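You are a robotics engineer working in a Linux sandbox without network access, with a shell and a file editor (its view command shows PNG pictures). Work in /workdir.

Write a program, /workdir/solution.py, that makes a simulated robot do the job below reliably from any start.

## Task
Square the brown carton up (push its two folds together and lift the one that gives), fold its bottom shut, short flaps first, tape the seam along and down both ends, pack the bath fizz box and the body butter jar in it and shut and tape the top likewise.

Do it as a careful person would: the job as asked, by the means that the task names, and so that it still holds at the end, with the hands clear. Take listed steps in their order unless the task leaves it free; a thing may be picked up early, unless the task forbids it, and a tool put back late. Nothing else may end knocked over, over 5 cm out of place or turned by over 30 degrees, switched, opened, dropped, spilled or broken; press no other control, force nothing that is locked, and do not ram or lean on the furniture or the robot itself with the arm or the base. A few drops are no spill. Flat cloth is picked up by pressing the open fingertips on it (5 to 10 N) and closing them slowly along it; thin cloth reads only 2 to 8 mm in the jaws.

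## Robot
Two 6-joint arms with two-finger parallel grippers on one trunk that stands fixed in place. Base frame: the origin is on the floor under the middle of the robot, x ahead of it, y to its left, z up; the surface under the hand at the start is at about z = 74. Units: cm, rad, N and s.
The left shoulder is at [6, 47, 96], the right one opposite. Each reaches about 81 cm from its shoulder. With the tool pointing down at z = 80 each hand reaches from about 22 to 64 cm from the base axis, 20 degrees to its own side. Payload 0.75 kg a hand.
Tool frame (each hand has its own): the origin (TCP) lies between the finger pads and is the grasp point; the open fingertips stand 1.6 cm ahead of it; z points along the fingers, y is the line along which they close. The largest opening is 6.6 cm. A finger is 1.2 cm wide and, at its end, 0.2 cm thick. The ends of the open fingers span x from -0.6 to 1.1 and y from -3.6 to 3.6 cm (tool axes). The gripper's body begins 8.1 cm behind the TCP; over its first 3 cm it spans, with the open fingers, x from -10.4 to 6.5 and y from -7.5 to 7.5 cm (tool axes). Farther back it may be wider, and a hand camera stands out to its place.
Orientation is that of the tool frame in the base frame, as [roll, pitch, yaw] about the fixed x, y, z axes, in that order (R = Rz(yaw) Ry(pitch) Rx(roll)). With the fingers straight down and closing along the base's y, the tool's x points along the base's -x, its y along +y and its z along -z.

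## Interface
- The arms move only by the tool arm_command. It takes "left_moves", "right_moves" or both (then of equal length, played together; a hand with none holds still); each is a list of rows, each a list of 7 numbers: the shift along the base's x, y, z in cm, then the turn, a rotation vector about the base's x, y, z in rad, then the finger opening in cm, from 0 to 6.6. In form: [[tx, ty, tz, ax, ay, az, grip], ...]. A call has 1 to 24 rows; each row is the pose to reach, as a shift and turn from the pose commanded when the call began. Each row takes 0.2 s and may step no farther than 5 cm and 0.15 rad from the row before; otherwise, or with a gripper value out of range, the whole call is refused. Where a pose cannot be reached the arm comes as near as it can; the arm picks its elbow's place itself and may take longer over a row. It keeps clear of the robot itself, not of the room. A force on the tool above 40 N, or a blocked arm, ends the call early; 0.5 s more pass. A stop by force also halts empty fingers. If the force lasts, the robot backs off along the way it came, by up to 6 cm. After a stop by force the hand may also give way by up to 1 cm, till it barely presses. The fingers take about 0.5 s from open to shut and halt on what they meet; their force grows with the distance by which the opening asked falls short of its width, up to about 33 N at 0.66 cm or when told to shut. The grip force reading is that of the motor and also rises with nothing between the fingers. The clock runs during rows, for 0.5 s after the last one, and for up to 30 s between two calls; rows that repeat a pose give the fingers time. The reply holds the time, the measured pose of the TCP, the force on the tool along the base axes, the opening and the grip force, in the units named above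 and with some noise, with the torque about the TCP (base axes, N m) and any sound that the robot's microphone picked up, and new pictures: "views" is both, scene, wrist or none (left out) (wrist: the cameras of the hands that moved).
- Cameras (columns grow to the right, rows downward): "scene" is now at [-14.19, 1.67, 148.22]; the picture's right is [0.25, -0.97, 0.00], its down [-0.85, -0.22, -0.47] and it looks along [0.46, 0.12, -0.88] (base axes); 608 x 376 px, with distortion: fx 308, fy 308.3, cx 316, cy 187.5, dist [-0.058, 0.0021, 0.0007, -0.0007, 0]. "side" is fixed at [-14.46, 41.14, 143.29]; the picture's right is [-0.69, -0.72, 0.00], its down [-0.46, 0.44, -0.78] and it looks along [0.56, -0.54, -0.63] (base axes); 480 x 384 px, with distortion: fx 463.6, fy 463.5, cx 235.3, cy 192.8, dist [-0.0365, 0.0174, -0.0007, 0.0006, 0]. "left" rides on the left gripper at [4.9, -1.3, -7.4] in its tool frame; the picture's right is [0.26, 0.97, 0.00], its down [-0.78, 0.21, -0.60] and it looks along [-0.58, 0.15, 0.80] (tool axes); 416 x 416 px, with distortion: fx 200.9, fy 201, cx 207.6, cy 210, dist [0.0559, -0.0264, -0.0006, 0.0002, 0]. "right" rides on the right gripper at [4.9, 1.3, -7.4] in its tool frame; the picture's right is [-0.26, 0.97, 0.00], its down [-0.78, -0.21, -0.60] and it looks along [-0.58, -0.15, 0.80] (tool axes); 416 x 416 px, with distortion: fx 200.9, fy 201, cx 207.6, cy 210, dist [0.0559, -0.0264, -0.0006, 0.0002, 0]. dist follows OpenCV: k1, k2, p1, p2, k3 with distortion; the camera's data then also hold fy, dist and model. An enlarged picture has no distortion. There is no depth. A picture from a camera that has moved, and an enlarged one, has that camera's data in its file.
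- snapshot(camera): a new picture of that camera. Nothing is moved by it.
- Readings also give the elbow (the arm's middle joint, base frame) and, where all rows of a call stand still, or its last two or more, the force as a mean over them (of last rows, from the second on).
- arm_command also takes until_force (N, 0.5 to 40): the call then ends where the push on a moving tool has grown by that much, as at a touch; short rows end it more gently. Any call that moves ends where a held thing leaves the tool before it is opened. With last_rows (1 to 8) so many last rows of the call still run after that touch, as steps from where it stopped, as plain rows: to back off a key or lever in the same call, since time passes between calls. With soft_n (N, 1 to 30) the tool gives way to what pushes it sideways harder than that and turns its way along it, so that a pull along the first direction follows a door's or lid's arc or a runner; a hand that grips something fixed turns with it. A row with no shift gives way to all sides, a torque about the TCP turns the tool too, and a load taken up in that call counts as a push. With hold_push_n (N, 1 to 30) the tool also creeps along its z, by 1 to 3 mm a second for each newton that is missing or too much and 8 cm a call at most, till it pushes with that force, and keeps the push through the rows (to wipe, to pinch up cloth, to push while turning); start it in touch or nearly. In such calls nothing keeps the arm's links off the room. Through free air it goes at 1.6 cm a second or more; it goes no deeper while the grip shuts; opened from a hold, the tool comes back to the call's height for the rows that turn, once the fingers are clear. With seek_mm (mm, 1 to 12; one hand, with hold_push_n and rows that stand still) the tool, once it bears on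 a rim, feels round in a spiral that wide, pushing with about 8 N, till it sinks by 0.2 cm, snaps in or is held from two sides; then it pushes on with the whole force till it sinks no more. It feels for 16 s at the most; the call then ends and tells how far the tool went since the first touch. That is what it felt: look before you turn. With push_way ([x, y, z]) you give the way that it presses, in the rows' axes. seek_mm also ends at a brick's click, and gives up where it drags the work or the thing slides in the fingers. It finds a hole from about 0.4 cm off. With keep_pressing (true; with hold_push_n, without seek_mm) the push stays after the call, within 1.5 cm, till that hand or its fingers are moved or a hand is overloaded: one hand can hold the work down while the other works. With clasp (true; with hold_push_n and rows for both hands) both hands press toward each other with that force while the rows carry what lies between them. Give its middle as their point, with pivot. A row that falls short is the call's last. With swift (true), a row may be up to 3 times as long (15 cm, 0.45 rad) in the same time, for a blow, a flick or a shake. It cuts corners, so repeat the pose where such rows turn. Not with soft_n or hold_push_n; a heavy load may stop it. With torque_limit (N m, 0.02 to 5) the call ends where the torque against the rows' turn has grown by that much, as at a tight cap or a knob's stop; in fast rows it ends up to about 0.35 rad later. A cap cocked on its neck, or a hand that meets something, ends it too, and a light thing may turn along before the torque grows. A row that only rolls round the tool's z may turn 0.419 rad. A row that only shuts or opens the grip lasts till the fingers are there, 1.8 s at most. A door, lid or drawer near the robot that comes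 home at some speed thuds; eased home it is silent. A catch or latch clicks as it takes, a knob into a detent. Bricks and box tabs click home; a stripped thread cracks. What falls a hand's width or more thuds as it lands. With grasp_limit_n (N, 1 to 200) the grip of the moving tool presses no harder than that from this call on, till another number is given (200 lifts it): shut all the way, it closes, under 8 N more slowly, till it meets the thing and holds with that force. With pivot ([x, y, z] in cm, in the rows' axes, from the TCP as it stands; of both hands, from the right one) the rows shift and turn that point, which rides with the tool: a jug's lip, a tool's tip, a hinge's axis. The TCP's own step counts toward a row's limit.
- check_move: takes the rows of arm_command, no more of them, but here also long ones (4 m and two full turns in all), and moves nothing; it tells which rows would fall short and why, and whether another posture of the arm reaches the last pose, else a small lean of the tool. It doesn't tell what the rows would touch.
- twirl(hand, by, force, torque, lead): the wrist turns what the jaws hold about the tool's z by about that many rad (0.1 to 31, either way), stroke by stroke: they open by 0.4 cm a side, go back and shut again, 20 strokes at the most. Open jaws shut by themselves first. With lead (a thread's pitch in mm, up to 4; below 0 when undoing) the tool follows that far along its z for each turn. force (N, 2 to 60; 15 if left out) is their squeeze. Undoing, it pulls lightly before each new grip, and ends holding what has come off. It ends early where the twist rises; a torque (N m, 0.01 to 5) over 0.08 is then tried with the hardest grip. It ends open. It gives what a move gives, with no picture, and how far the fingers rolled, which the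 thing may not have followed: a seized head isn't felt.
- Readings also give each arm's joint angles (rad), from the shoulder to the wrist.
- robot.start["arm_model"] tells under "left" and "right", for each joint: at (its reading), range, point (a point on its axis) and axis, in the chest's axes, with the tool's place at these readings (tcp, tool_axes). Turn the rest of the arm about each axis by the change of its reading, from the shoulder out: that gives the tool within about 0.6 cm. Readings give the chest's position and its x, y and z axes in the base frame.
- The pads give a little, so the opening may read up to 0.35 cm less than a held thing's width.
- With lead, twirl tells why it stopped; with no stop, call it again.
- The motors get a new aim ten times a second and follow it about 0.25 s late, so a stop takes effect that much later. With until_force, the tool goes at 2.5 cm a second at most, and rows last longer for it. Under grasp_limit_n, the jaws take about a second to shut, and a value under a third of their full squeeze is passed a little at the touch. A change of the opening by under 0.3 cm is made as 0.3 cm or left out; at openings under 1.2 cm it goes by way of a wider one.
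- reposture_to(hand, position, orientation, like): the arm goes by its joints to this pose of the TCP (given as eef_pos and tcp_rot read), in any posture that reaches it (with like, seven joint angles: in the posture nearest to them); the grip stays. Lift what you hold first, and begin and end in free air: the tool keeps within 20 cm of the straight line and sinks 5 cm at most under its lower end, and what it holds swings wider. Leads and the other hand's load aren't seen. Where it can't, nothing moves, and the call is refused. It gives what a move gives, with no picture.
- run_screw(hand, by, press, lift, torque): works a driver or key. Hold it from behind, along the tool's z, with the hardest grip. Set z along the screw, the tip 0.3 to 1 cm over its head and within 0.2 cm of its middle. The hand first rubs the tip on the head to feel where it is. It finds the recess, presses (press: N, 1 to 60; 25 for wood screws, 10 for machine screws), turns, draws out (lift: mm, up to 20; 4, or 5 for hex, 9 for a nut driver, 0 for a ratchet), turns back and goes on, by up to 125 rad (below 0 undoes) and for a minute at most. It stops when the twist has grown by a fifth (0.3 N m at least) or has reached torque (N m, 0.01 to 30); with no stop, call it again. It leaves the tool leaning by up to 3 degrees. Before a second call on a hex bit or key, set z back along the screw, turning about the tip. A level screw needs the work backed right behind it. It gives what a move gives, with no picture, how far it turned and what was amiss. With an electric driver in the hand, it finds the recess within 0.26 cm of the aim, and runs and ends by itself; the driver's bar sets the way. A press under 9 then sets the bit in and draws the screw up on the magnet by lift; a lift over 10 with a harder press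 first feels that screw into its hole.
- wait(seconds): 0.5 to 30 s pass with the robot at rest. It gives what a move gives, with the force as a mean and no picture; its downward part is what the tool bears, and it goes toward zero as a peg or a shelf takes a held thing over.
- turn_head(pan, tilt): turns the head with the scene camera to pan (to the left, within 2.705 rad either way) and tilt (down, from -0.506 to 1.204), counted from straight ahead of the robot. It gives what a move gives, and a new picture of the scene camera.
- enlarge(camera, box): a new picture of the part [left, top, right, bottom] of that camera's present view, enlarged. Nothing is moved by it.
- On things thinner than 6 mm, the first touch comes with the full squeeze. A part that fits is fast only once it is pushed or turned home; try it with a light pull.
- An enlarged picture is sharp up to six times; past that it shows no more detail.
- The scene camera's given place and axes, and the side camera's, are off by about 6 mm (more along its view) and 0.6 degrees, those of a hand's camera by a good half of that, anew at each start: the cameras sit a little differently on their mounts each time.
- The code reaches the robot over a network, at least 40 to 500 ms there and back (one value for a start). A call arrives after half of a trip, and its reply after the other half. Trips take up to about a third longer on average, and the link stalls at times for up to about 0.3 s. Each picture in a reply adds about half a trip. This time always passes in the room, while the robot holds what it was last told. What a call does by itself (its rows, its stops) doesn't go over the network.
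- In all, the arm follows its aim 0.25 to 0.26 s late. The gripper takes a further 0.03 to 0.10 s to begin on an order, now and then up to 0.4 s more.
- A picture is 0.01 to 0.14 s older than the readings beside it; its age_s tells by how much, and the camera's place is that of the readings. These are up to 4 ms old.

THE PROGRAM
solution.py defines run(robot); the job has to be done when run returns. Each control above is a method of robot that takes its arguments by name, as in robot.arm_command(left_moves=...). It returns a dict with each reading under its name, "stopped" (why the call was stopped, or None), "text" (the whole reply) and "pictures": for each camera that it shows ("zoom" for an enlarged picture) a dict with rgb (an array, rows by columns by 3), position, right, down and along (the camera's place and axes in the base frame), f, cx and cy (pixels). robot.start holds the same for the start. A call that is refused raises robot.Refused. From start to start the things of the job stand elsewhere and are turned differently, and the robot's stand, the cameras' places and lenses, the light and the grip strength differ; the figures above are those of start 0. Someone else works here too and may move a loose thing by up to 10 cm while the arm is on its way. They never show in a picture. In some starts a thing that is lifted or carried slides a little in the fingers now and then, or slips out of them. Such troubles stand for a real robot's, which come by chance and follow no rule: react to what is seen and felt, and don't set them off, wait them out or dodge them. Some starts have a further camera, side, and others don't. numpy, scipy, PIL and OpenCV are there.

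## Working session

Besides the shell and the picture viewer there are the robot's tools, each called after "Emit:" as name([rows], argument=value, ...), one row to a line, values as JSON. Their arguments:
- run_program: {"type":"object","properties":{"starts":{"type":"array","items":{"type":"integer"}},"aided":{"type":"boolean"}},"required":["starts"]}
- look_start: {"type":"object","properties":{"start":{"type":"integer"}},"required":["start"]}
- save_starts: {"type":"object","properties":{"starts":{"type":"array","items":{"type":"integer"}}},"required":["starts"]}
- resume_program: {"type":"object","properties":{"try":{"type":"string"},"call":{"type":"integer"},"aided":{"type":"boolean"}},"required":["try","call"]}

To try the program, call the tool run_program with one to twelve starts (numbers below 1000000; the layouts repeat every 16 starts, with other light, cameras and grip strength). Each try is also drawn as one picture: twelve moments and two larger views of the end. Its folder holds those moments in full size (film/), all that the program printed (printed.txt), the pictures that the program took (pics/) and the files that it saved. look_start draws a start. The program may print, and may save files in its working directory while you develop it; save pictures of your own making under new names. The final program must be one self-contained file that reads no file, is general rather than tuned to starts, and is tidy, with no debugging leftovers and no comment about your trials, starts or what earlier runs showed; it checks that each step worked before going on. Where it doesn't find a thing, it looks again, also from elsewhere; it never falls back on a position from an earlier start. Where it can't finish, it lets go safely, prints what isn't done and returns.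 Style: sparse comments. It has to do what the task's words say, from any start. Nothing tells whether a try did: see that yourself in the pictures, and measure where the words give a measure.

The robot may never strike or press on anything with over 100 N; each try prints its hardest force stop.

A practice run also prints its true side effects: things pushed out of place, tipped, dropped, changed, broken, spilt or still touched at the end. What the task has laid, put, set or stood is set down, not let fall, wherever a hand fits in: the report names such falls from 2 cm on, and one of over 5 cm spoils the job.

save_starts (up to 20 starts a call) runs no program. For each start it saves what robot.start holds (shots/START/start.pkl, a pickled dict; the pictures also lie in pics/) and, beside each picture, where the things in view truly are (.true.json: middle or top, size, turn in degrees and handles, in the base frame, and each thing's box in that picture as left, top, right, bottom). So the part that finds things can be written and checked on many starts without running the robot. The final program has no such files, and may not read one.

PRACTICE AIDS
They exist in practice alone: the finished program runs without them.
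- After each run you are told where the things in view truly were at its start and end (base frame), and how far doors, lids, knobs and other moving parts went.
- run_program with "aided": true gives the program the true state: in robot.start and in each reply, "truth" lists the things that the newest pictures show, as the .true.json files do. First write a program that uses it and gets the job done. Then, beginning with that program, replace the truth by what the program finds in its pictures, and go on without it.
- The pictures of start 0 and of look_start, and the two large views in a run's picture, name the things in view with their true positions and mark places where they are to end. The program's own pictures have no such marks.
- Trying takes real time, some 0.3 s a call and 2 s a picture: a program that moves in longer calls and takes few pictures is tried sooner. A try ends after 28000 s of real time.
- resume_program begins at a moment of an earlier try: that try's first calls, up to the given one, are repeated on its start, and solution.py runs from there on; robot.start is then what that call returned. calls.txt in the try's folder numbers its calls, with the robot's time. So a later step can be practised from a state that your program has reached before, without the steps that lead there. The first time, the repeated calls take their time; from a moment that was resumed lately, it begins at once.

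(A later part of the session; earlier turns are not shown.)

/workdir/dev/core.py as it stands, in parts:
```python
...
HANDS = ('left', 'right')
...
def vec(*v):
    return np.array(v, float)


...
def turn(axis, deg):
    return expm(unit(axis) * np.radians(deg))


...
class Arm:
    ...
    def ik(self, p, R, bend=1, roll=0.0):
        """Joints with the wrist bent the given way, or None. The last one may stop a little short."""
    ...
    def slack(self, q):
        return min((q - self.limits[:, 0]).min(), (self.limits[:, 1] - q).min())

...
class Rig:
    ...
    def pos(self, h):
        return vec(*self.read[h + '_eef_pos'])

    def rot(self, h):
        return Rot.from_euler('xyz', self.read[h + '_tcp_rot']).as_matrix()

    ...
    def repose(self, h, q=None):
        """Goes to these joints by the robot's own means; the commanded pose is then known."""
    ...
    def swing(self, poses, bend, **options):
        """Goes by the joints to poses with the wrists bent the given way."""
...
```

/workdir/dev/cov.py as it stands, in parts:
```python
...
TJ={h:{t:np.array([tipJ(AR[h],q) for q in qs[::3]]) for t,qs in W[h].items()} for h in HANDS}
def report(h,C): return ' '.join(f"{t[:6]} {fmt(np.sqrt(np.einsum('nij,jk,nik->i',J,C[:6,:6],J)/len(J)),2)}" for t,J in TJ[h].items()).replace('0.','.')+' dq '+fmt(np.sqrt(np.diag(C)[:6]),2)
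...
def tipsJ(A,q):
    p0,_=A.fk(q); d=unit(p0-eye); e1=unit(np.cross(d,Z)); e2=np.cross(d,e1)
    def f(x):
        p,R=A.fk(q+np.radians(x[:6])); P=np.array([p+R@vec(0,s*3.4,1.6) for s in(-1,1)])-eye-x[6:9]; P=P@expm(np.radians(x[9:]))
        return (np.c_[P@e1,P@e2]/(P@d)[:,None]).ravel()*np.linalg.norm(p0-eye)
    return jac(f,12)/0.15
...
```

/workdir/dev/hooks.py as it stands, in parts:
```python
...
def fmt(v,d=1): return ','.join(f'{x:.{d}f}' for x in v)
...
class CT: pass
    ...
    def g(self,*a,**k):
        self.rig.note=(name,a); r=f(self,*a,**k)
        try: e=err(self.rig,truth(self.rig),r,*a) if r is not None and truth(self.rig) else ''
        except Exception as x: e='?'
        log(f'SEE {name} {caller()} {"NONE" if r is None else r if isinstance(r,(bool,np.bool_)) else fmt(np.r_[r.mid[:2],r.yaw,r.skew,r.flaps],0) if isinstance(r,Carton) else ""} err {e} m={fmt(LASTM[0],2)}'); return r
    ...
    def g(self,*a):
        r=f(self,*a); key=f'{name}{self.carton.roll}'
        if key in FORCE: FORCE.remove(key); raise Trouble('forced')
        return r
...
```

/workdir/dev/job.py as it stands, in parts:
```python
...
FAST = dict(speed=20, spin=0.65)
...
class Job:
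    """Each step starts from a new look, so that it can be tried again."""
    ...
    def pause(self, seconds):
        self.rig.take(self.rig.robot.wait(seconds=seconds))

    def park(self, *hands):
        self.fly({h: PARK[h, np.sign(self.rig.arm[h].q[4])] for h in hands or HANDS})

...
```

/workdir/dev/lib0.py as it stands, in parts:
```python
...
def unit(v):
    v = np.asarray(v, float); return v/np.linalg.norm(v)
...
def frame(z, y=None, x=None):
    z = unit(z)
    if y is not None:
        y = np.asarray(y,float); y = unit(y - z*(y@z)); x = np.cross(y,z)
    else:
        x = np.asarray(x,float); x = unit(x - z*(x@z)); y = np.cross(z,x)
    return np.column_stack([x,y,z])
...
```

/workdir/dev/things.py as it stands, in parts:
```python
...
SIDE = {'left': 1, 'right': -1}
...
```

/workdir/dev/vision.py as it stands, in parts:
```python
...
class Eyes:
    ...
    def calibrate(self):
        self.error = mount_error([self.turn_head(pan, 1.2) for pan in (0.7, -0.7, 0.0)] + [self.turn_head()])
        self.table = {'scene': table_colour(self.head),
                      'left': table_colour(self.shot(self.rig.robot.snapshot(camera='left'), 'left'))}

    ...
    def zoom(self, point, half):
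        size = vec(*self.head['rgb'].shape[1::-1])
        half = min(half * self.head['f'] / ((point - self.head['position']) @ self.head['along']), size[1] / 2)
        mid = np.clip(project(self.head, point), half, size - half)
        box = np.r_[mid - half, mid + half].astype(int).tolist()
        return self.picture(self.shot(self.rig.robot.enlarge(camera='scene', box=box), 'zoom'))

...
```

```bash
cd /workdir && cat dev/hooks.py && cat res.py && cat dev/vl.py && cat dev/cov.py && cat dev/joff.py && cat dev/x.py
```

```text
import json, pickle, os, sys, re, traceback
np.set_printoptions(precision=2, suppress=True, linewidth=160)
MOCK='mock' in os.getcwd()
def log(*a):
    with open('log.txt','a') as f: print(*a, file=f)
def truth(g): return {t['name']:t for t in g.read.get('truth') or []}
def fmt(v,d=1): return ','.join(f'{x:.{d}f}' for x in v)
WALLS=('front','right','back','left')
def parts_model(c,R,th,fl):
    d=vec(np.cos(th),0,np.sin(th)); n=vec(-np.sin(th),0,np.cos(th)); out={}
    for w,mid,inw,h in(('front',-7.525*d,Z,4.3),('back',7.525*d,-Z,4.3),('right',10.5*X,n,3.9),('left',-10.5*X,-n,3.9)):
        m=mid-0.175*inw
        out['brown carton'+('' if w=='front' else f' {w} wall'),'centre']=m
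        for e,s in(('top',1),('bottom',-1)):
            f=np.radians(fl.get((w,e),0)); p=m+s*h*Y
            out[f'brown carton {w} {e} flap','pivot']=p; out[f'brown carton {w} {e} flap','centre']=p+3.8*(s*Y*np.cos(f)+inw*np.sin(f))
    return {k:c+R@v for k,v in out.items()}
class CT: pass
def carton_truth(T):
    fl={(w,e):T[f'brown carton {w} {e} flap']['now'] for w in WALLS for e in('top','bottom') if f'brown carton {w} {e} flap' in T}
    ths=[T[f'brown carton {w} wall']['now'] if w!='back' else 180-T['brown carton back wall']['now'] for w in WALLS[1:] if f'brown carton {w} wall' in T]
    best=None
    for th in ([np.mean(ths)] if ths else range(0,136,1)):
        M=parts_model(np.zeros(3),np.eye(3),np.radians(th),fl); K=[k for k in M if k[0] in T and k[1] in T[k[0]]]
        if len(K)<3: return None
        A=np.array([M[k] for k in K]); B=np.array([T[k[0]][k[1]] for k in K]); a,b=A.mean(0),B.mean(0)
        r,e=Rot.align_vectors(B-b,A-a)
        if best is None or e<best[0]: best=(e,th,r.as_matrix(),b-r.as_matrix()@a)
    t=CT(); t.err,t.th,t.R,t.c=best; t.fl=fl; return t
def true_carton(T):
    t=carton_truth(T)
    if t is None: return None
    top=t.R[:,1]; mid=vec(t.c[0],t.c[1],TABLE)
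    if abs(top[2])<0.7: return Carton(mid,bearing(top),LYING,90-t.th)
    U=t.R[:,0]*np.sign(t.R[0,0]); V=np.cross(Z,U); e='top' if top[2]>0 else 'bottom'
    short=t.R@vec(np.cos(np.radians(t.th)),0,np.sin(np.radians(t.th))); s=np.sign(short@V)
    order=(('back','front') if s>0 else ('front','back'))+(('right','left') if t.R[0,0]>0 else ('left','right'))
    return Carton(mid,bearing(U),TOP_UP if top[2]>0 else BOTTOM_UP,wrap(bearing(short*s)-bearing(V)),tuple(t.fl.get((w,e),np.nan) for w in order))
def gun_truth(T,R0):
    from scipy.optimize import least_squares
    t=T.get('red tape gun')
    if not t: return None
    c,o=vec(*t['centre']),vec(*t['handles'][0])
    def res(w):
        R=expm(w)@R0; dy=(np.arctan2(R[1,0],R[0,0])-np.radians(t['yaw'])+np.pi)%(2*np.pi)-np.pi
        return np.r_[(R@vec(9.34,1.70,0)-(c-o))/0.05, dy*np.hypot(*R[:2,0])/0.006, (np.arccos(np.clip(R[2,2],-1,1))-np.radians(t['tilt']))/0.006, w/0.2]
    R=expm(least_squares(res,np.zeros(3)).x)@R0
    return (o+c-R@vec(9.34,1.70,0))/2, R
JOB=[None]
def caller():
    f=sys._getframe(2); names=[]
    while f:
        if f.f_code.co_name not in('move','path','both','fly','go','shift','run','swing','<lambda>','park','logged','look','gauge','view','carry','place','rolls','on_wall','on_top','look_flat','look_for','look_for_gun','stance') and f.f_locals.get('self') is not None and not names:
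            if isinstance(f.f_locals['self'],Job): return f'{f.f_code.co_name}:{f.f_lineno-__import__('inspect').unwrap(getattr(Job,f.f_code.co_name,f)).__code__.co_firstlineno if hasattr(Job,f.f_code.co_name) else 0}'
        f=f.f_back
    return '?'
def cstate(g,tag='',hands=HANDS):
    T=truth(g); t=carton_truth(T); out=f"{tag} t={g.read['clock']:.0f} "; job=JOB[0]; c=None
    if t:
        c=true_carton(T); out+=f"c={fmt(t.c)} y{c.yaw:.0f} th={t.th:.0f} "
        tilt=np.degrees(np.arcsin(np.clip(t.R[2,1],-1,1)))
        if c.roll==LYING: out+=f"e1z={t.R[2,0]:.2f} "
        else: out+='F['+' '.join('-' if np.isnan(f) else f'{f:.0f}' for f in c.flaps)+'] '
        if 1.5<abs(tilt)<88.5: out+=f'pitch={tilt:.0f} '
    for h in hands:
        p=g.tip(h)
        if c and c.roll!=LYING: p=(p-c.at(0,0,0))@np.column_stack([c.U,c.V,Z])
        out+=f"| {h[0]} {fmt(p)} e={fmt(g.lag(h))} F={fmt(g.force(h),0)} "
        if g.arm[h].grip==0 and g.opening(h)>0.15: out+=f'o={g.opening(h):.1f}/{g.read[h+"_gripper_force"]:.0f} '
    if job and g.arm['right'].load and g.opening('right')>1 and g.arm['right'].grip==0:
        m=gun_truth(T,g.rot('right')@job.held[1])
        if m and c:
            F=np.column_stack([c.U,c.V,Z]); est=g.pos('right')+g.rot('right')@(job.held[0]+job.held[1]@ROLLER); r=m[0]+m[1]@ROLLER
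            out+=f"| roller {fmt((r-c.at(0,0,0))@F)} d={fmt((r-est)@F)} lean={np.degrees(np.arctan2(m[1][:,0]@c.U,-m[1][2,0])):.0f} T={vec(*g.read['right_ft_torque'])@c.V:.2f} f={fmt(g.force('right')@F,0)} "
    if 'pack' in tag:
        for n in('bath fizz box','body butter jar'):
            if n in T and c: out+=f"| {n[-3:]} {fmt((vec(*T[n]['centre'])-c.at(0,0,0))@np.column_stack([c.U,c.V,Z]))} t{T[n]['tilt']} "
    log(out+(' STOP '+g.read['stopped'][11:90] if g.read['stopped'] else '')+''.join(' SHORT '+str(v)[:110] for k,v in g.read.items() if 'out of reach' in k)+''.join(f' {k}={v}' for k,v in g.read.items() if k=='heard'))
    with open('truth.jsonl','a') as fo: fo.write(json.dumps({'tag':tag,'t':g.read['clock'],'truth':g.read.get('truth'),'aim':{h:[g.arm[h].p.tolist(),g.arm[h].R.tolist()] for h in HANDS},'sent':{h:[v.tolist() for v in g.arm[h].sent] for h in HANDS},'r':{k:v for k,v in g.read.items() if k not in('pictures','truth','arm_model','text')}})+'\n')
_move=Rig.move
def logged(self,paths,*a,**k):
    ok=_move(self,paths,*a,**k); cstate(self,caller(),tuple(paths)); return ok
Rig.move=logged
_within=Arm.within
def within(self,p,R,grip):
    r=_within(self,p,R,grip); d=np.linalg.norm(r[0]-p)
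    if d>0.1: log(f'CLAMP {caller()} {d:.1f} {fmt(p,0)}')
    return r
Arm.within=within
def plain(o):
    if isinstance(o,dict) and set(o)<={'box','jar'}: return {k:plain(v) for k,v in o.items()}
    if isinstance(o,(Carton,Flat,Good)): return ('@'+type(o).__name__,dict(o.__dict__))
    return o
def unplain(o):
    if isinstance(o,dict) and set(o)<={'box','jar'}: return {k:unplain(v) for k,v in o.items()}
    if isinstance(o,tuple) and len(o)==2 and isinstance(o[0],str) and o[0][:1]=='@': return globals()[o[0][1:]](**o[1])
    return o
def record(g,kind,cam,**more):
    n=len([f for f in os.listdir('.') if f.startswith('look_')])
    cv2.imwrite(f'img_{n:03d}.png',cam['rgb'][...,::-1],[cv2.IMWRITE_PNG_COMPRESSION,1])
    pickle.dump({'kind':kind,'tag':caller(),'cam':{k:v for k,v in cam.items() if k!='rgb'},'truth':truth(g),'read':{k:v for k,v in g.read.items() if k not in('pictures','truth','arm_model','text')},**{k:plain(v) for k,v in more.items()}},open(f'look_{n:03d}.pkl','wb'))
def save_ck(job,name):
    g=job.rig; g.take(g.robot.wait(seconds=0.5))
    pickle.dump({'arm':{h:dict(g.arm[h].__dict__) for h in HANDS},'cams':g.cams,'read':g.read,'job':{k:plain(v) for k,v in job.__dict__.items() if k not in('rig','eyes')},'eyes':{k:plain(v) for k,v in job.eyes.__dict__.items() if k not in('rig','last')}},open(f'ck_{name}.pkl','wb'))
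    log(f"CK {name} {g.read['clock']}")
def load_ck(robot,path):
    d=pickle.load(open(path,'rb')); g=Rig.__new__(Rig); g.robot=robot; g.read=robot.start if 'left_eef_pos' in robot.start and not MOCK else d['read']; g.cams=d['cams']; g.arm={}; g.heard=''
    for h in HANDS:
        g.arm[h]=Arm.__new__(Arm); g.arm[h].__dict__.update(d['arm'][h])
        if isinstance(g.arm[h].load,np.ndarray): g.arm[h].load=None
        if MOCK: robot.q[h]=g.arm[h].q; robot.cmd[h]=g.arm[h].sent
    job=Job.__new__(Job); job.rig=g; job.eyes=Eyes(g); job.__dict__.update({k:unplain(v) for k,v in d['job'].items()}); job.eyes.__dict__.update({k:unplain(v) for k,v in d['eyes'].items()})
    return job
def watch(name,err):
    f=getattr(Eyes,name)
    def g(self,*a,**k):
        self.rig.note=(name,a); r=f(self,*a,**k)
        try: e=err(self.rig,truth(self.rig),r,*a) if r is not None and truth(self.rig) else ''
        except Exception as x: e='?'
        log(f'SEE {name} {caller()} {"NONE" if r is None else r if isinstance(r,(bool,np.bool_)) else fmt(np.r_[r.mid[:2],r.yaw,r.skew,r.flaps],0) if isinstance(r,Carton) else ""} err {e} m={fmt(LASTM[0],2)}'); return r
    setattr(Eyes,name,g)
LASTM=[()]
if not MOCK:
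    _match=Picture.match
    def match(self,m): LASTM[0]=_match(self,m); return LASTM[0]
    Picture.match=match
    _shot=Eyes.shot
    def shot(self,reply,name):
        cam=_shot(self,reply,name); n=getattr(self.rig,'note',('?',())); record(self.rig,n[0],cam,name=name,args=[plain(a) for a in n[1]],head={k:v for k,v in (self.head or {}).items() if k!='rgb'},error=self.error,table=self.table); return cam
    Eyes.shot=shot
    def e_carton(g,T,r,*a):
        t=true_carton(T); return fmt(np.r_[(r.mid-t.mid)[:2],r.yaw-t.yaw,abs(r.skew)-abs(t.skew)])+' F'+fmt(np.subtract(r.flaps,t.flaps),0)+('' if t.roll==r.roll else ' WRONG ROLL')
    def e_flat(g,T,r,*a): t=carton_truth(T); return fmt(np.r_[(r.mid-t.c)[:2],wrap(r.yaw-bearing(t.R[:,0]))])
    def e_gun(g,T,r,*a): o,R=gun_truth(T,r[1]); return fmt(np.r_[r[0]-o,wrap(bearing(r[1][:,0])-bearing(R[:,0]))])
    def e_held(g,T,r,p,Q):
        o,R=gun_truth(T,Q@r[1]); V=unit(-R[:,2]*(1,1,0)); return fmt((p+Q@(r[0]+r[1]@ROLLER)-o-R@ROLLER)@np.column_stack([np.cross(V,Z),V,Z]))+' grip '+fmt(-r[1].T@r[0]-HELD_AT)+' rot '+fmt(np.degrees(logm(TIPPED.T@r[1])),0)
    def e_good(g,T,r,n,*a): t=T[{'box':'bath fizz box','jar':'body butter jar'}[n]]; return fmt(np.r_[r.top[:2]-t['centre'][:2],r.top[2]-t['foot_top_z'][1]])
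    for n,e in(('carton',e_carton),('stance',e_carton),('flat',e_flat),('gun',e_gun),('held_gun',e_held),('good',e_good),('close_up',e_good),('gun_stays',lambda *a:''),('taped',lambda *a:''),('packed',e_good)): watch(n,e)
_retreat=Job.retreat
def retreat(self,*hands):
    e=sys.exc_info()[1]
    if e: log('RETRY',traceback.format_exc()[-500:]); print(f"retry t={self.rig.read['clock']:.0f}",traceback.extract_tb(e.__traceback__)[1].name,str(e)[:70])
    _retreat(self,*hands)
Job.retreat=retreat
def sabotage(name):
    f=getattr(Job,name)
    def g(self,*a):
        r=f(self,*a); key=f'{name}{self.carton.roll}'
        if key in FORCE: FORCE.remove(key); raise Trouble('forced')
        return r
    g.__wrapped__=f; setattr(Job,name,g)
def run(robot):
    for n in {k.rstrip('0123456789') for k in FORCE}: sabotage(n)
    job=load_ck(robot,CK) if CK else Job(robot); JOB[0]=job
    for i,(_,step,hands) in enumerate(job.steps()):
        if i<=STAGE or i>LAST: continue
        log(f'== {i} {step.__name__}')
        try: job.persist(step,hands)
        except Exception as e:
            log('FAILED',traceback.format_exc()[-900:]); print('FAILED in',i,step.__name__,repr(e)[:150])
            if MOCK: raise
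            return
        save_ck(job,str(i))
    print('done')
if MOCK:
    _drag=Job.drag
    def drag(self,flat,goal,angle):
        _drag(self,flat,goal,angle); self.eyes.moved=(goal,flat.yaw+angle)
    Job.drag=drag
    Job.squeeze=lambda self,hands,across,first,last,pinch:(self.both(hands((first+last)/2)),(first+last)/2)[1]
    _lift=Job.lift_fold; Job.lift_fold=lambda self,*a:(_lift(self,*a),self.both({h:tip_at(a[0].mid+SIDE[h]*17.2*Y+(0.3 if h=="left" else 7)*Z,inward(h,0,20),0) for h in HANDS}),True)[2]
#!/usr/bin/env python3
"""res.py FILES LAST [RUN CK [STAGE]] : builds solution.py, prints the call number to resume from"""
import sys,re,os,glob
src=''.join(open(f'/workdir/dev/{n}.py').read() for n in sys.argv[1].split(','))+f'\nLAST={sys.argv[2]}\n'
if len(sys.argv)>3:
    run=sys.argv[3]; d=f'/workdir/runs/{run}'
    t=float(re.search(rf'CK {sys.argv[4]} (\S+)',open(d+'/log.txt').read()).group(1))
    L=[l.split() for l in open(d+'/calls.txt') if l[0].isdigit()]
    k=min((l for l in L if 'wait' in l),key=lambda l:abs(float(l[1])-t)); print('resume',run,'call',k)
    src+=f"\nCK={d+'/ck_'+sys.argv[4]+'.pkl'!r}\nSTAGE={sys.argv[-1]}\n"
else: src+="\nCK=None\nSTAGE=-1\n"
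src+=f"FORCE={os.environ.get('FORCE','').split()!r}\n"
open('/workdir/solution.py','w').write(src)
import pickle,glob,os,sys
src=''.join(open(f'/workdir/dev/{n}.py').read() for n in ('core','things',os.environ.get('VIS','vision'),'job'))
h=open('/workdir/dev/hooks.py').read(); src+=h[:h.index('JOB=[None]')]+h[h.index('def plain'):h.index('def record')]
exec(src)
def load(run,n):
    d=pickle.load(open(f'/workdir/runs/{run}/look_{n:03d}.pkl','rb')); d['cam']['rgb']=cv2.imread(f'/workdir/runs/{run}/img_{n:03d}.png')[...,::-1].copy(); d['args']=[unplain(a) for a in d['args']]
    return d
def pic(d): return Picture(remounted(d['cam'],d['error'],d['head']),d['table']['scene']) if d['name']!='left' else Picture(d['cam'],d['table']['left'])
def rimg(r): return np.dstack([np.clip(-r,0,1),np.clip(r,0,1),0*r]).__mul__(255).astype(np.uint8)
def grid(ims,cols,w,out='/tmp/a.png'):
    ims=[cv2.resize(i,(w,int(w*i.shape[0]/i.shape[1])),interpolation=cv2.INTER_AREA) for i in ims]
    h=max(i.shape[0] for i in ims); ims=[np.pad(i,((0,h-i.shape[0]),(0,0),(0,0))) for i in ims]
    while len(ims)%cols: ims.append(0*ims[0])
    cv2.imwrite(out,np.vstack([np.hstack(ims[i:i+cols]) for i in range(0,len(ims),cols)])[...,::-1])
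import sys; sys.path.insert(0,'/workdir/dev')
from vl import *
st=pickle.load(open('/workdir/shots/0/start.pkl','rb')); AR={h:Arm(st,h) for h in HANDS}; eye=vec(-14,1,148)
W={h:{} for h in HANDS}
for l in open('/workdir/runs/081_start43/truth.jsonl'):
    r=json.loads(l); t=r['tag'].split(':')[0]
    if t in('lift_fold','bend_square','roll_over','fold_short_flaps','fold_right_flap','tape','pack'):
        for h in HANDS:
            if r['r'][h+'_eef_pos'][2]<98 or t=='tape': W[h].setdefault(t,[]).append(np.array(r['r'][h+'_joint angles'])[AR[h].used])
def jac(f,n): f0=f(np.zeros(n)); return np.array([(f(np.eye(n)[i]*1e-3)-f0)/1e-3 for i in range(n)]).T
def tipJ(A,q):
    def f(x): p,R=A.fk(q+np.radians(x)); return p+1.6*R[:,2]
    return jac(f,6)
TJ={h:{t:np.array([tipJ(AR[h],q) for q in qs[::3]]) for t,qs in W[h].items()} for h in HANDS}
def report(h,C): return ' '.join(f"{t[:6]} {fmt(np.sqrt(np.einsum('nij,jk,nik->i',J,C[:6,:6],J)/len(J)),2)}" for t,J in TJ[h].items()).replace('0.','.')+' dq '+fmt(np.sqrt(np.diag(C)[:6]),2)
def cost(h,C): return sum(np.einsum('nij,jk,nik',J,C[:6,:6],J)/len(J) for J in TJ[h].values())
def tipsJ(A,q):
    p0,_=A.fk(q); d=unit(p0-eye); e1=unit(np.cross(d,Z)); e2=np.cross(d,e1)
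    def f(x):
        p,R=A.fk(q+np.radians(x[:6])); P=np.array([p+R@vec(0,s*3.4,1.6) for s in(-1,1)])-eye-x[6:9]; P=P@expm(np.radians(x[9:]))
        return (np.c_[P@e1,P@e2]/(P@d)[:,None]).ravel()*np.linalg.norm(p0-eye)
    return jac(f,12)/0.15
CAM={'left':(vec(4.9,-1.3,-7.4),vec(-.58,.15,.8)),'right':(vec(4.9,1.3,-7.4),vec(-.58,-.15,.8))}
def lineJ(A,q,h):
    def f(x):
        p,R=A.fk(q+np.radians(x[:6])); c=p+R@(CAM[h][0]+x[6:9]); n=unit(np.cross(vec(17.77,0,83.3)-c,Y)); return np.degrees(n@R@expm(np.radians(x[9:])))
    return jac(f,12)/0.3
if __name__=='__main__':
  rng=np.random.default_rng(0); h='right'; A=AR[h]
  for mode in('tips','line'):
    C=[]
    while len(C)<500:
        R=Rot.random(random_state=rng.integers(1e9)).as_matrix()
        p=rng.uniform((25,-45,88),(48,-8,108)) if mode=='tips' else rng.uniform((0,-30,92),(35,-8,115))
        q=A.ik(p,R,rng.choice((1,-1)))
        if q is None or R[2,2]>0.2 or q[2]<0.8: continue
        if mode=='tips':
            d=unit(p-eye)
            if abs(R[:,2]@d)>0.75 or abs(R[:,1]@d)>0.5 or (p+d*(74-p[2])/d[2])[0]>68: continue
            C.append((p,R,q,tipsJ(A,q)))
        else:
            c=p+R@CAM[h][0]; n=unit(np.cross(vec(17.77,0,83.3)-c,Y)); a=R@CAM[h][1]
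            if c[0]>17 or abs(a@n)>0.4 or a[2]>-0.4: continue
            C.append((p,R,q,lineJ(A,q,h)))
    H=np.diag(1/np.r_[[3]*6,([.15]*3+[.1]*3) if mode=='tips' else [.25]*3+[.3]*3]**2)
    for n in range(8):
        b=min(C,key=lambda c:cost(h,np.linalg.inv(H+c[3].T@c[3]))); H=H+b[3].T@b[3]
        print(mode,fmt(b[0],0),'z',fmt(b[1][:,2]),'q',fmt(b[2]),report(h,np.linalg.inv(H)) if n in(3,5,7) else '')
import sys; sys.path.insert(0,'/workdir/dev')
from vl import *
st=pickle.load(open('/workdir/shots/0/start.pkl','rb')); A=Arm(st,'right')
def data(run):
    segs=[];cur=[]
    for l in open(f'/workdir/runs/{run}/truth.jsonl'):
        r=json.loads(l); R=r['r']
        held=re.match('tape|swing_gun|lay_gun|take_gun',r['tag']) and 1.5<R['right_opening']<3.5 and R['right_gripper_force']>25
        if r['tag'].startswith('take_gun') and not held and cur: segs.append(cur);cur=[]
        if not held: continue
        T={x['name']:x for x in r['truth']}
        Q=Rot.from_euler('xyz',R['right_tcp_rot']).as_matrix(); m=gun_truth(T,Q@TIPPED)
        if m is None: continue
        lag=np.linalg.norm(vec(*R['right_eef_pos'])-r['aim']['right'][0])
        cur.append((np.array(R['right_joint angles'])[A.used],vec(*R['right_eef_pos']),Q,m,r['tag'],lag))
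    return segs+[cur]
if __name__=='__main__':
  print('hand',A.hand)
  for run in sys.argv[1:]:
    for seg in data(run):
        seg=[s for s in seg if s[5]<0.5 and re.match('tape|swing',s[4])]
        if len(seg)<8: continue
        def res(x,free=1):
            out=[]
            for q,p,Q,(o,G),tag,_ in seg:
                p0,Q0=A.fk(q); p1,Q1=A.fk(q+free*np.radians(x[:6])); p1=p+p1-p0
                G0=TIPPED@expm(np.radians(x[9:])); out+=[*(p1+Q1@(x[6:9]-G0@HELD_AT)-o)/0.1,*np.degrees(logm(Q1@G0@G.T))/0.7]
            return np.r_[out,x[:6]/3]
        a=least_squares(lambda x:res(x,0),np.zeros(12),loss='soft_l1'); b=least_squares(res,np.zeros(12),loss='soft_l1')
        f=lambda s:(np.sqrt(np.mean(s.fun[:-6].reshape(-1,2,3)**2,(0,2)))*(0.1,0.7)).round(2)
        print(run,len(seg),'before',f(a),'after',f(b),'dq',fmt(b.x[:6]),'grasp',fmt(b.x[6:]))

def tov_line(rig):
    t=carton_truth(truth(rig)); R=t.R.copy()
    if R[1,2]<0: R[:,2]*=-1; R[:,0]*=-1
    Q=rig.rot('right')
    return f"{fmt(((rig.tip('left')-t.c)@R)[:2])} {fmt(((rig.tip('right')-t.c)@R)[:2])} a{np.degrees(np.arcsin(Q[:,1]@R[:,2])):.0f} t{np.degrees(np.arcsin(R[2,2])):.0f} r{wrap(bearing(Q[:,1]@R),180):.0f}".replace('0.','.')
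def trial(self,name,ll=(30,25,25,48),rl=(-12,-9,15,20),lup=0,lx=0,op=6.6,force=20,pause=0,fast=False,ryaw=0):
    rig=self.rig; start=self.look(); first=BOTTOM_UP; goal=Carton(vec(35.5,-6,TABLE),-18,TOP_UP); angle=180; grasp=vec(1,0,0); thumb=17
    outline = np.array([(u, 0, z) for u in (-4.5, 11.9) for z in (-10.85, 10.85)])
    lean={'left':ll,'right':rl}
    def hands(share, lift, gap, end=goal):
        k = share
        A = turn(Z, start.yaw + (end.yaw - start.yaw) * share)
        Q = A @ turn(Y, first + angle * k)
        mid = start.mid + (end.mid - start.mid) * share + (lift - (outline @ Q[2]).min()) * Z + Q @ grasp
        mid += vec(39 - mid[0], 0, 2) * np.interp(k, (0, 0.5, 0.7, 1), (0, 0.7, 0.7, 0)) * min(4 * share, 1)
        poses = {}
        for h in HANDS:
            pivot = h == 'left'
            x = -Z if pivot else A @ turn(Y, thumb + angle * k) @ Z
            out, t = SIDE[h] * A @ Y, np.radians(np.interp(k, (0, 0.1, 0.85, 1), lean[h]))
            wall = out * (7.87 + gap + 0.6 * abs(np.sin(t)))
            poses[h] = tip_at(mid + wall + pivot*vec(lx,0,lup), turn(Z,0 if pivot else ryaw)@frame(x * np.sin(t) - out * np.cos(t), x=x), 0 if pivot else op)
        return poses
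    rig.swing(hands(0, 6, 5), -1, **FAST)
    self.both(hands(0, 0, 3.5)); rig.settle(*HANDS)
    self.both(hands(0, 0, 1.2), speed=4)
    gap = self.squeeze(lambda gap: hands(0, 0, gap), start.V, 0.4, -3, force)
    out=[name]
    self.both(hands(0, 3, gap), speed=4); out.append(tov_line(rig))
    K=np.linspace(0, 1, 19)[1:7]
    L=lambda k:np.interp(k, (0.3, 0.5, 0.8, 1), (3, 7, 4, 3.1))
    for ks in K.reshape(-1, 6 if fast else 3):
        self.both(*[hands(k, L(k), gap) for k in ks], speed=14 if fast else 6, spin=0.65 if fast else 0.35); out.append(tov_line(rig))
        if pause: self.pause(pause); out.append('P '+tov_line(rig))
    self.both(*[hands(k, L(k), gap) for k in K[::-1][1:]],hands(0,3,gap), speed=6, spin=0.35); out.append('B '+tov_line(rig))
    self.both(hands(0,0,gap),speed=3); self.both(hands(0,0,3),speed=3); self.both(hands(0,6,5))
    print(' | '.join(out))
def turn_over(self):
    for name,k in EXP:
        try: trial(self,name,**k)
        except Trouble as e: print(name,e)
Job.turn_over=turn_over
EXP=[('base',dict(pause=3)),('fast',dict(fast=True)),('lup1',dict(lup=1.3)),('lean10',dict(ll=(12,12,12,48))),('op4',dict(op=4)),('lx-1',dict(lx=-1)),('lx+1',dict(lx=1)),('yaw+4',dict(ryaw=4)),('yaw-4',dict(ryaw=-4)),('f14',dict(force=14)),('base',{})]
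```

```bash
cd /workdir && ./fin.sh; cat fin.sh; cat dev/tips.py; ls runs | tail -20; cat dev/stub.py; cat dev/mock.py | head -80
```

```text
1622 solution.py
#!/bin/bash
cd /workdir; cat dev/core.py dev/things.py dev/vision.py dev/job.py > solution.py; python3 -c "import ast;ast.parse(open('solution.py').read())"; wc -l solution.py
exec(open('/workdir/dev/off.py').read())
run=sys.argv[1]; ims=[]
L={int(d['file'][-7:-4]):d for d in looks('runs/'+run)}
for n in map(int,sys.argv[2:]):
    d=L[n]; cam=remounted(d['cam'],d['error'],{k:np.array(v) for k,v in d['head'].items()}) if d['name']!='left' else d['cam']
    im=d['cam']['rgb'].copy(); r=d['read']
    for h in HANDS:
        p=vec(*r[h+'_eef_pos']); R=Rot.from_euler('xyz',r[h+'_tcp_rot']).as_matrix(); o=r[h+'_opening']
        for s in(-1,1):
            pts=project(cam,[p+R@vec(x,s*(o/2+0.1),z) for x,z in((-.6,1.6),(.6,1.6))])
            cv2.line(im,*[tuple(int(v) for v in q) for q in pts],(255,0,255),1)
    ims.append(cv2.resize(im,(600,600)))
W=np.hstack(ims) if len(ims)<4 else np.vstack([np.hstack(ims[:2]),np.hstack(ims[2:4])])
cv2.imwrite('/tmp/tips.png',W[...,::-1])
077_start18
078_start18
079_start35
079_start36
079_start37
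079_start38
079_start39
079_start40
079_start41
079_start42
080_start38
081_start36
081_start38
081_start40
081_start42
081_start43
081_start45
081_start46
081_start47
085_start45


import os
JIT=(lambda v:(vec(v[0],v[1],0),v[2]))([float(x) for x in os.environ.get('JIT','0,0,0').split(',')])
class Eyes:
    def __init__(self,rig): self.rig=rig; self.was=None; self.asked=set()
    def calibrate(self): self.start=truth(self.rig); self.moved=None
    def flat(self,guess=None):
        t=self.start['brown carton']; return Flat(*self.moved) if self.moved else Flat(vec(*t['centre'][:2],TABLE)+7.5*heading(t['yaw']),t['yaw'])
    def carton(self,guess,loose=None):
        new=guess.roll!=self.was; self.was=guess.roll
        if 'make_room' in str([f.name for f in traceback.extract_stack()]) and guess.roll==TOP_UP and guess.mid[0]<36: guess=replace(guess,mid=guess.mid+0.4*X)
        if guess.flaps[2]==90 and caller().startswith('splay'): guess=replace(guess,flaps=OPEN)
        return replace(guess,skew=0,mid=guess.mid+JIT[0]*new,yaw=guess.yaw+JIT[1]*new)
    def gun(self,guess=None): t=self.start['red tape gun']; return vec(*t['handles'][0]),turn(Z,t['yaw'])
    def gun_stays(self,gun): return True
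    def held_gun(self,p,R): return -TIPPED@HELD_AT,TIPPED
    def good(self,name,guess=None):
        t=self.start[{'box':'bath fizz box','jar':'body butter jar'}[name]]; return Good(vec(*t['centre'][:2],t['foot_top_z'][1]),t['yaw'],t['size'][2])
    def close_up(self,name,good): return self.good(name)
    def packed(self,name,c):
        r=name in self.asked; self.asked.add(name)
        return Good(c.at(-3.2,-2.2,-2.6),c.yaw,5) if r else None
    def stance(self,*g):
        self.n=getattr(self,'n',0)+1; c=JOB[0].carton
        return self.carton(replace(c,roll=BOTTOM_UP) if c.roll==TOP_UP else c)
    def taped(self,c): return JOB[0].carton.roll!=TOP_UP or c.roll==TOP_UP
"""Dry run: python3 dev/mock.py START  (ideal arms, static truth)."""
import warnings; warnings.simplefilter("ignore")
import sys,os,pickle,json,copy,runpy,numpy as np
sys.path.insert(0,'/workdir/dev'); os.chdir('/workdir')
from core import *
from lay import L
class Mock:
    class Refused(Exception): pass
    def __init__(s,n):
        s.start=pickle.load(open(f'/workdir/shots/{n%16}/start.pkl','rb'))
        T=dict(L[n%16]); T.setdefault('red tape gun',{'name':'red tape gun','centre':[41,-43,76.9],'yaw':10,'tilt':0,'handles':[[32.1,-46.3,76.9]]})
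        s.start['truth']=list(T.values()); s.r={k:v for k,v in s.start.items() if k not in('pictures','arm_model')}; s.r['stopped']=None; s.r['heard']='rip'; s.r['text']=''
        s.arm={h:Arm(s.start,h) for h in HANDS}; s.q={h:np.array(s.start[h+'_joint angles'])[s.arm[h].used] for h in HANDS}
        s.cmd={h:s.arm[h].fk(s.q[h])[:2] for h in HANDS}; s.trace=[]; s.calls=0
    def put(s,h,p,R,like=None):
        a=s.arm[h]; q=a.nearest(p,R,s.q[h] if like is None else like)
        if q is None: print('MOCK miss',h,p); q=s.q[h]
        if like is None and np.abs(q-s.q[h]).max()>0.45: print('MOCK jump',h,np.round(p),np.round(q,2),np.round(s.q[h],2))
        s.q[h]=q; s.r[h+'_eef_pos']=list(p); s.r[h+'_tcp_rot']=list(Rot.from_matrix(R).as_euler('xyz')); s.r[h+'_joint angles']=list(np.insert(q,2,0))
    def reply(s,dt=0.5,pics=()):
        s.r['clock']+=dt; s.calls+=1; r=dict(s.r); r['pictures']={k:s.start['pictures'].get(k,s.start['pictures']['scene']) for k in pics}; return r
    def arm_command(s,left_moves=None,right_moves=None,**o):
        M={h:m for h,m in(('left',left_moves),('right',right_moves)) if m}; n=len(next(iter(M.values())))
        for i in range(n):
            for h,m in M.items():
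                p,R=s.cmd[h]; s.put(h,p+m[i][:3],expm(m[i][3:6])@R); s.r[h+'_opening']=max(m[i][6],2.2 if h=='right' else 4.8); s.r[h+'_gripper_force']=20
            s.trace.append((s.calls,dict(s.q),{h:s.r[h+'_opening'] for h in HANDS}))
        for h,m in M.items(): p,R=s.cmd[h]; s.cmd[h]=(p+m[-1][:3],expm(m[-1][3:6])@R)
        return s.reply(0.2*n+0.7)
    def reposture_to(s,hand,position,orientation,like=None):
        R=Rot.from_euler('xyz',orientation).as_matrix(); s.put(hand,np.array(position),R,np.delete(like,2)); s.cmd[hand]=(np.array(position),R); return s.reply(2)
    def snapshot(s,camera): return s.reply(.2,[camera])
    def enlarge(s,camera,box): return s.reply(.2,['zoom'])
    def turn_head(s,pan,tilt): return s.reply(1,['scene'])
    def wait(s,seconds): return s.reply(seconds)
if __name__=='__main__':
    n=int(sys.argv[1]); m=Mock(n); d=f'/tmp/mock_start{n}'; os.makedirs(d,exist_ok=True); os.chdir(d); os.system('rm -f *')
    try: runpy.run_path('/workdir/solution.py')['run'](m)
    finally:
        print('calls',m.calls,'clock',round(m.r['clock']))
        for h in HANDS:
            Q=np.array([t[1][h] for t in m.trace]); print(h,'qmin',Q.min(0).round(2),'qmax',Q.max(0).round(2))
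        for h in HANDS:
            c=sorted({(t[0],round(abs(t[1][h][4]),1)) for t in m.trace if abs(t[1][h][4])<0.27}); c and print(h,'near singular',dict(c[::-1]))
        pickle.dump(m.trace,open('trace.pkl','wb'))
```

View /workdir/start0/pics/000_scene.png

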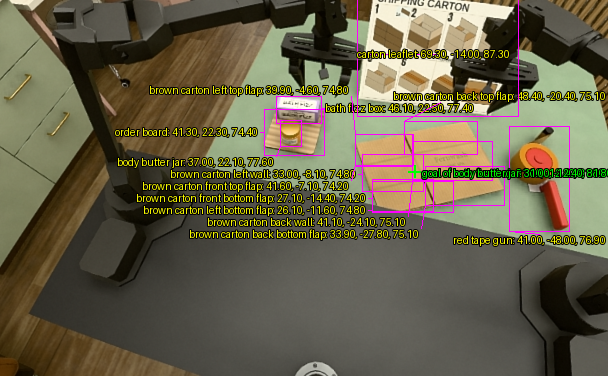

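```bash
cd /workdir && cat > dev/cov2.py <<'E'
from cov import *
import itertools
def pose(h,x,d,z,a,b,c):
    s=SIDE[h]; p=vec(x,-6+s*d,z); zz=turn(X,-s*a)@turn(Y,b)@-Z
    return p,frame(zz,x=eye-p)@turn(Z,s*c)
C=[]
for x,d,z,a,b,c,bend in itertools.product((24,30,36,42),(8,16,24),(87,94,102),(-20,10,45,80),(-10,15,40),(-30,30),(1,-1)):
    if a>40 and z<93 or a<0 and d<16: continue
    J={};qs={}
    for h in HANDS:
        p,R=pose(h,x,d,z,a,b,c); q=AR[h].ik(p,R,bend); v=unit(p-eye); g=p+v*(74-p[2])/v[2]
        if q is None or q[2]<0.85 or abs(q[4])<0.4 or AR[h].slack(q)<0.15 or abs(R[:,2]@v)>0.75 or g[0]>60 or (p-20*R[:,2])[0]>47: break
        J[h]=tipsJ(AR[h],q); qs[h]=q
    else: C.append(((x,d,z,a,b,c,bend),J,qs))
print(len(C))
H0=np.diag(1/np.r_[[3]*6,[.15]*3+[.1]*3]**2)
M={h:sum(np.einsum('nij,nik->jk',J,J)/len(J) for J in TJ[h].values()) for h in HANDS}
def cov(S,h): return np.linalg.inv(H0+sum(c[1][h].T@c[1][h] for c in S))
def tot(S): return sum(np.sum(M[h]*cov(S,h)[:6,:6]) for h in HANDS)
if __name__=='__main__':
  for only in (0,1):
    D=[c for c in C if not only or c[0][-1]==1]
    for n in (4,6):
        S=[]
        for i in range(n): S.append(min(D,key=lambda c:tot(S+[c])))
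        for _ in range(2):
            for i in range(n): S[i]=min(D,key=lambda c:tot(S[:i]+S[i+1:]+[c]))
        for c in S: print(c[0],*[fmt(c[2][h]) for h in HANDS])
        for h in HANDS: print(h,report(h,cov(S,h)))
E
cd dev && python3 cov2.py
```

```text
450
(36, 8, 87, 10, 15, -30, -1) 0.9,0.8,1.0,-2.8,-1.4,-1.7 0.7,0.5,1.6,-2.8,-1.2,-1.7
(24, 24, 102, 45, -10, -30, 1) 0.8,-0.4,2.3,0.7,0.6,1.9 0.2,-0.7,2.5,0.8,1.1,1.5
(24, 8, 102, 80, -10, -30, 1) 1.1,0.0,2.3,2.6,0.6,0.2 0.8,-0.2,2.6,2.2,0.8,0.4
(36, 8, 87, 10, 15, -30, 1) 0.9,0.8,1.0,0.3,1.4,1.5 0.7,0.5,1.6,0.3,1.2,1.5
left lift_f .21,.20,.23 bend_s .21,.18,.23 roll_o .23,.17,.24 fold_s .22,.20,.26 fold_r .22,.21,.27 tape .22,.18,.25 pack .23,.20,.29 dq 0.26,0.27,0.30,0.33,0.19,1.31
right lift_f .21,.17,.16 bend_s .23,.17,.21 roll_o .23,.17,.22 fold_s .24,.21,.26 fold_r .23,.19,.22 tape .26,.19,.25 dq 0.30,0.33,0.30,0.35,0.21,1.37
(36, 8, 87, 10, 15, -30, 1) 0.9,0.8,1.0,0.3,1.4,1.5 0.7,0.5,1.6,0.3,1.2,1.5
(24, 24, 102, -20, 15, -30, 1) 1.0,0.2,1.5,0.0,1.9,1.6 0.8,-0.1,1.9,-0.0,1.8,1.6
(24, 8, 94, 80, -10, -30, 1) 1.1,0.3,2.3,2.7,0.9,0.1 0.8,0.1,2.7,2.4,1.1,0.1
(36, 8, 87, 10, 15, -30, 1) 0.9,0.8,1.0,0.3,1.4,1.5 0.7,0.5,1.6,0.3,1.2,1.5
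(24, 24, 102, 45, -10, -30, 1) 0.8,-0.4,2.3,0.7,0.6,1.9 0.2,-0.7,2.5,0.8,1.1,1.5
(36, 24, 94, 45, -10, -30, -1) 0.5,0.0,2.2,-2.0,-0.6,-2.0 0.1,-0.1,2.3,-2.1,-0.9,-2.2
left lift_f .20,.17,.20 bend_s .19,.15,.20 roll_o .20,.14,.20 fold_s .20,.17,.22 fold_r .20,.18,.23 tape .20,.15,.21 pack .21,.17,.24 dq 0.22,0.24,0.25,0.24,0.17,1.08
right lift_f .20,.15,.14 bend_s .21,.15,.18 roll_o .18,.14,.18 fold_s .20,.18,.23 fold_r .19,.17,.20 tape .22,.15,.23 dq 0.26,0.28,0.25,0.24,0.20,1.13
(24, 16, 102, 45, -10, -30, 1) 1.0,-0.2,2.2,0.5,0.5,2.1 0.7,-0.5,2.4,0.7,0.7,1.8
(24, 24, 102, 80, 15, -30, 1) 0.4,-0.1,2.4,1.5,1.4,0.8 -0.1,-0.1,2.5,1.2,1.7,0.8
(36, 8, 94, 80, -10, 30, 1) 0.8,0.4,2.0,2.3,0.9,-0.8 0.5,0.3,2.3,2.1,1.1,-0.8
(36, 8, 87, 10, 15, -30, 1) 0.9,0.8,1.0,0.3,1.4,1.5 0.7,0.5,1.6,0.3,1.2,1.5
left lift_f .21,.21,.22 bend_s .21,.18,.21 roll_o .24,.17,.24 fold_s .23,.21,.24 fold_r .23,.22,.25 tape .22,.19,.23 pack .24,.21,.26 dq 0.25,0.28,0.34,0.27,0.27,1.31
right lift_f .29,.20,.16 bend_s .32,.19,.21 roll_o .24,.17,.24 fold_s .24,.24,.26 fold_r .23,.21,.22 tape .28,.20,.25 dq 0.32,0.36,0.36,0.31,0.31,1.34
(36, 8, 87, 10, 15, -30, 1) 0.9,0.8,1.0,0.3,1.4,1.5 0.7,0.5,1.6,0.3,1.2,1.5
(24, 24, 102, 80, 40, -30, 1) 0.4,0.2,2.1,1.3,1.7,1.0 0.1,0.1,2.2,1.0,1.9,1.0
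(24, 8, 94, 80, -10, -30, 1) 1.1,0.3,2.3,2.7,0.9,0.1 0.8,0.1,2.7,2.4,1.1,0.1
(36, 8, 87, 10, 15, 30, 1) 0.9,0.8,1.0,0.3,1.4,0.4 0.7,0.5,1.6,0.3,1.2,0.4
(36, 24, 94, 45, -10, -30, 1) 0.5,0.0,2.2,1.1,0.6,1.1 0.1,-0.1,2.3,1.0,0.9,0.9
(24, 24, 102, -20, 15, -30, 1) 1.0,0.2,1.5,0.0,1.9,1.6 0.8,-0.1,1.9,-0.0,1.8,1.6
left lift_f .20,.17,.19 bend_s .20,.15,.19 roll_o .20,.14,.20 fold_s .20,.17,.21 fold_r .20,.17,.22 tape .21,.15,.20 pack .21,.17,.23 dq 0.22,0.26,0.29,0.20,0.20,1.05
right lift_f .22,.14,.14 bend_s .22,.16,.19 roll_o .19,.14,.18 fold_s .20,.18,.23 fold_r .20,.17,.20 tape .23,.16,.23 dq 0.26,0.31,0.29,0.21,0.23,1.06
```

```bash
cd /workdir && cat > dev/x.py <<'E'

def cpose(h,x,d,z,a,b,c):
    s=SIDE[h]; p=vec(x,-6+s*d,z); zz=turn(X,-s*a)@turn(Y,b)@-Z
    return p,frame(zz,x=vec(-14,1,148)-p)@turn(Z,s*c),6.6
CP=[(36,10,87,10,15,30,1),(36,10,87,10,15,-30,1),(24,24,102,-20,15,-30,1),(36,24,94,45,-10,-30,1),(24,24,102,80,40,-30,1),(26,8,98,80,-10,-30,1),(34,8,96,80,-10,30,1),
    (34,9,96,90,0,0,-1),(36,24,94,45,-10,-30,-1),(36,10,87,15,15,-30,-1)]
def survey(self):
    for h in HANDS: self.rig.repose(h)
    self.park()
    self.eyes.calibrate()
    for *k,bend in CP:
        self.rig.swing({h:cpose(h,*k) for h in HANDS},bend,**FAST)
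        self.pause(0.5)
        for h in HANDS:
            self.rig.note=('cal',(h,)); self.eyes.zoom(self.rig.pos(h)-2*self.rig.rot(h)[:,2],12)
Job.survey=survey
E
./res.py core,things,vision,job,hooks,x 0
```

```text
(no output)
```

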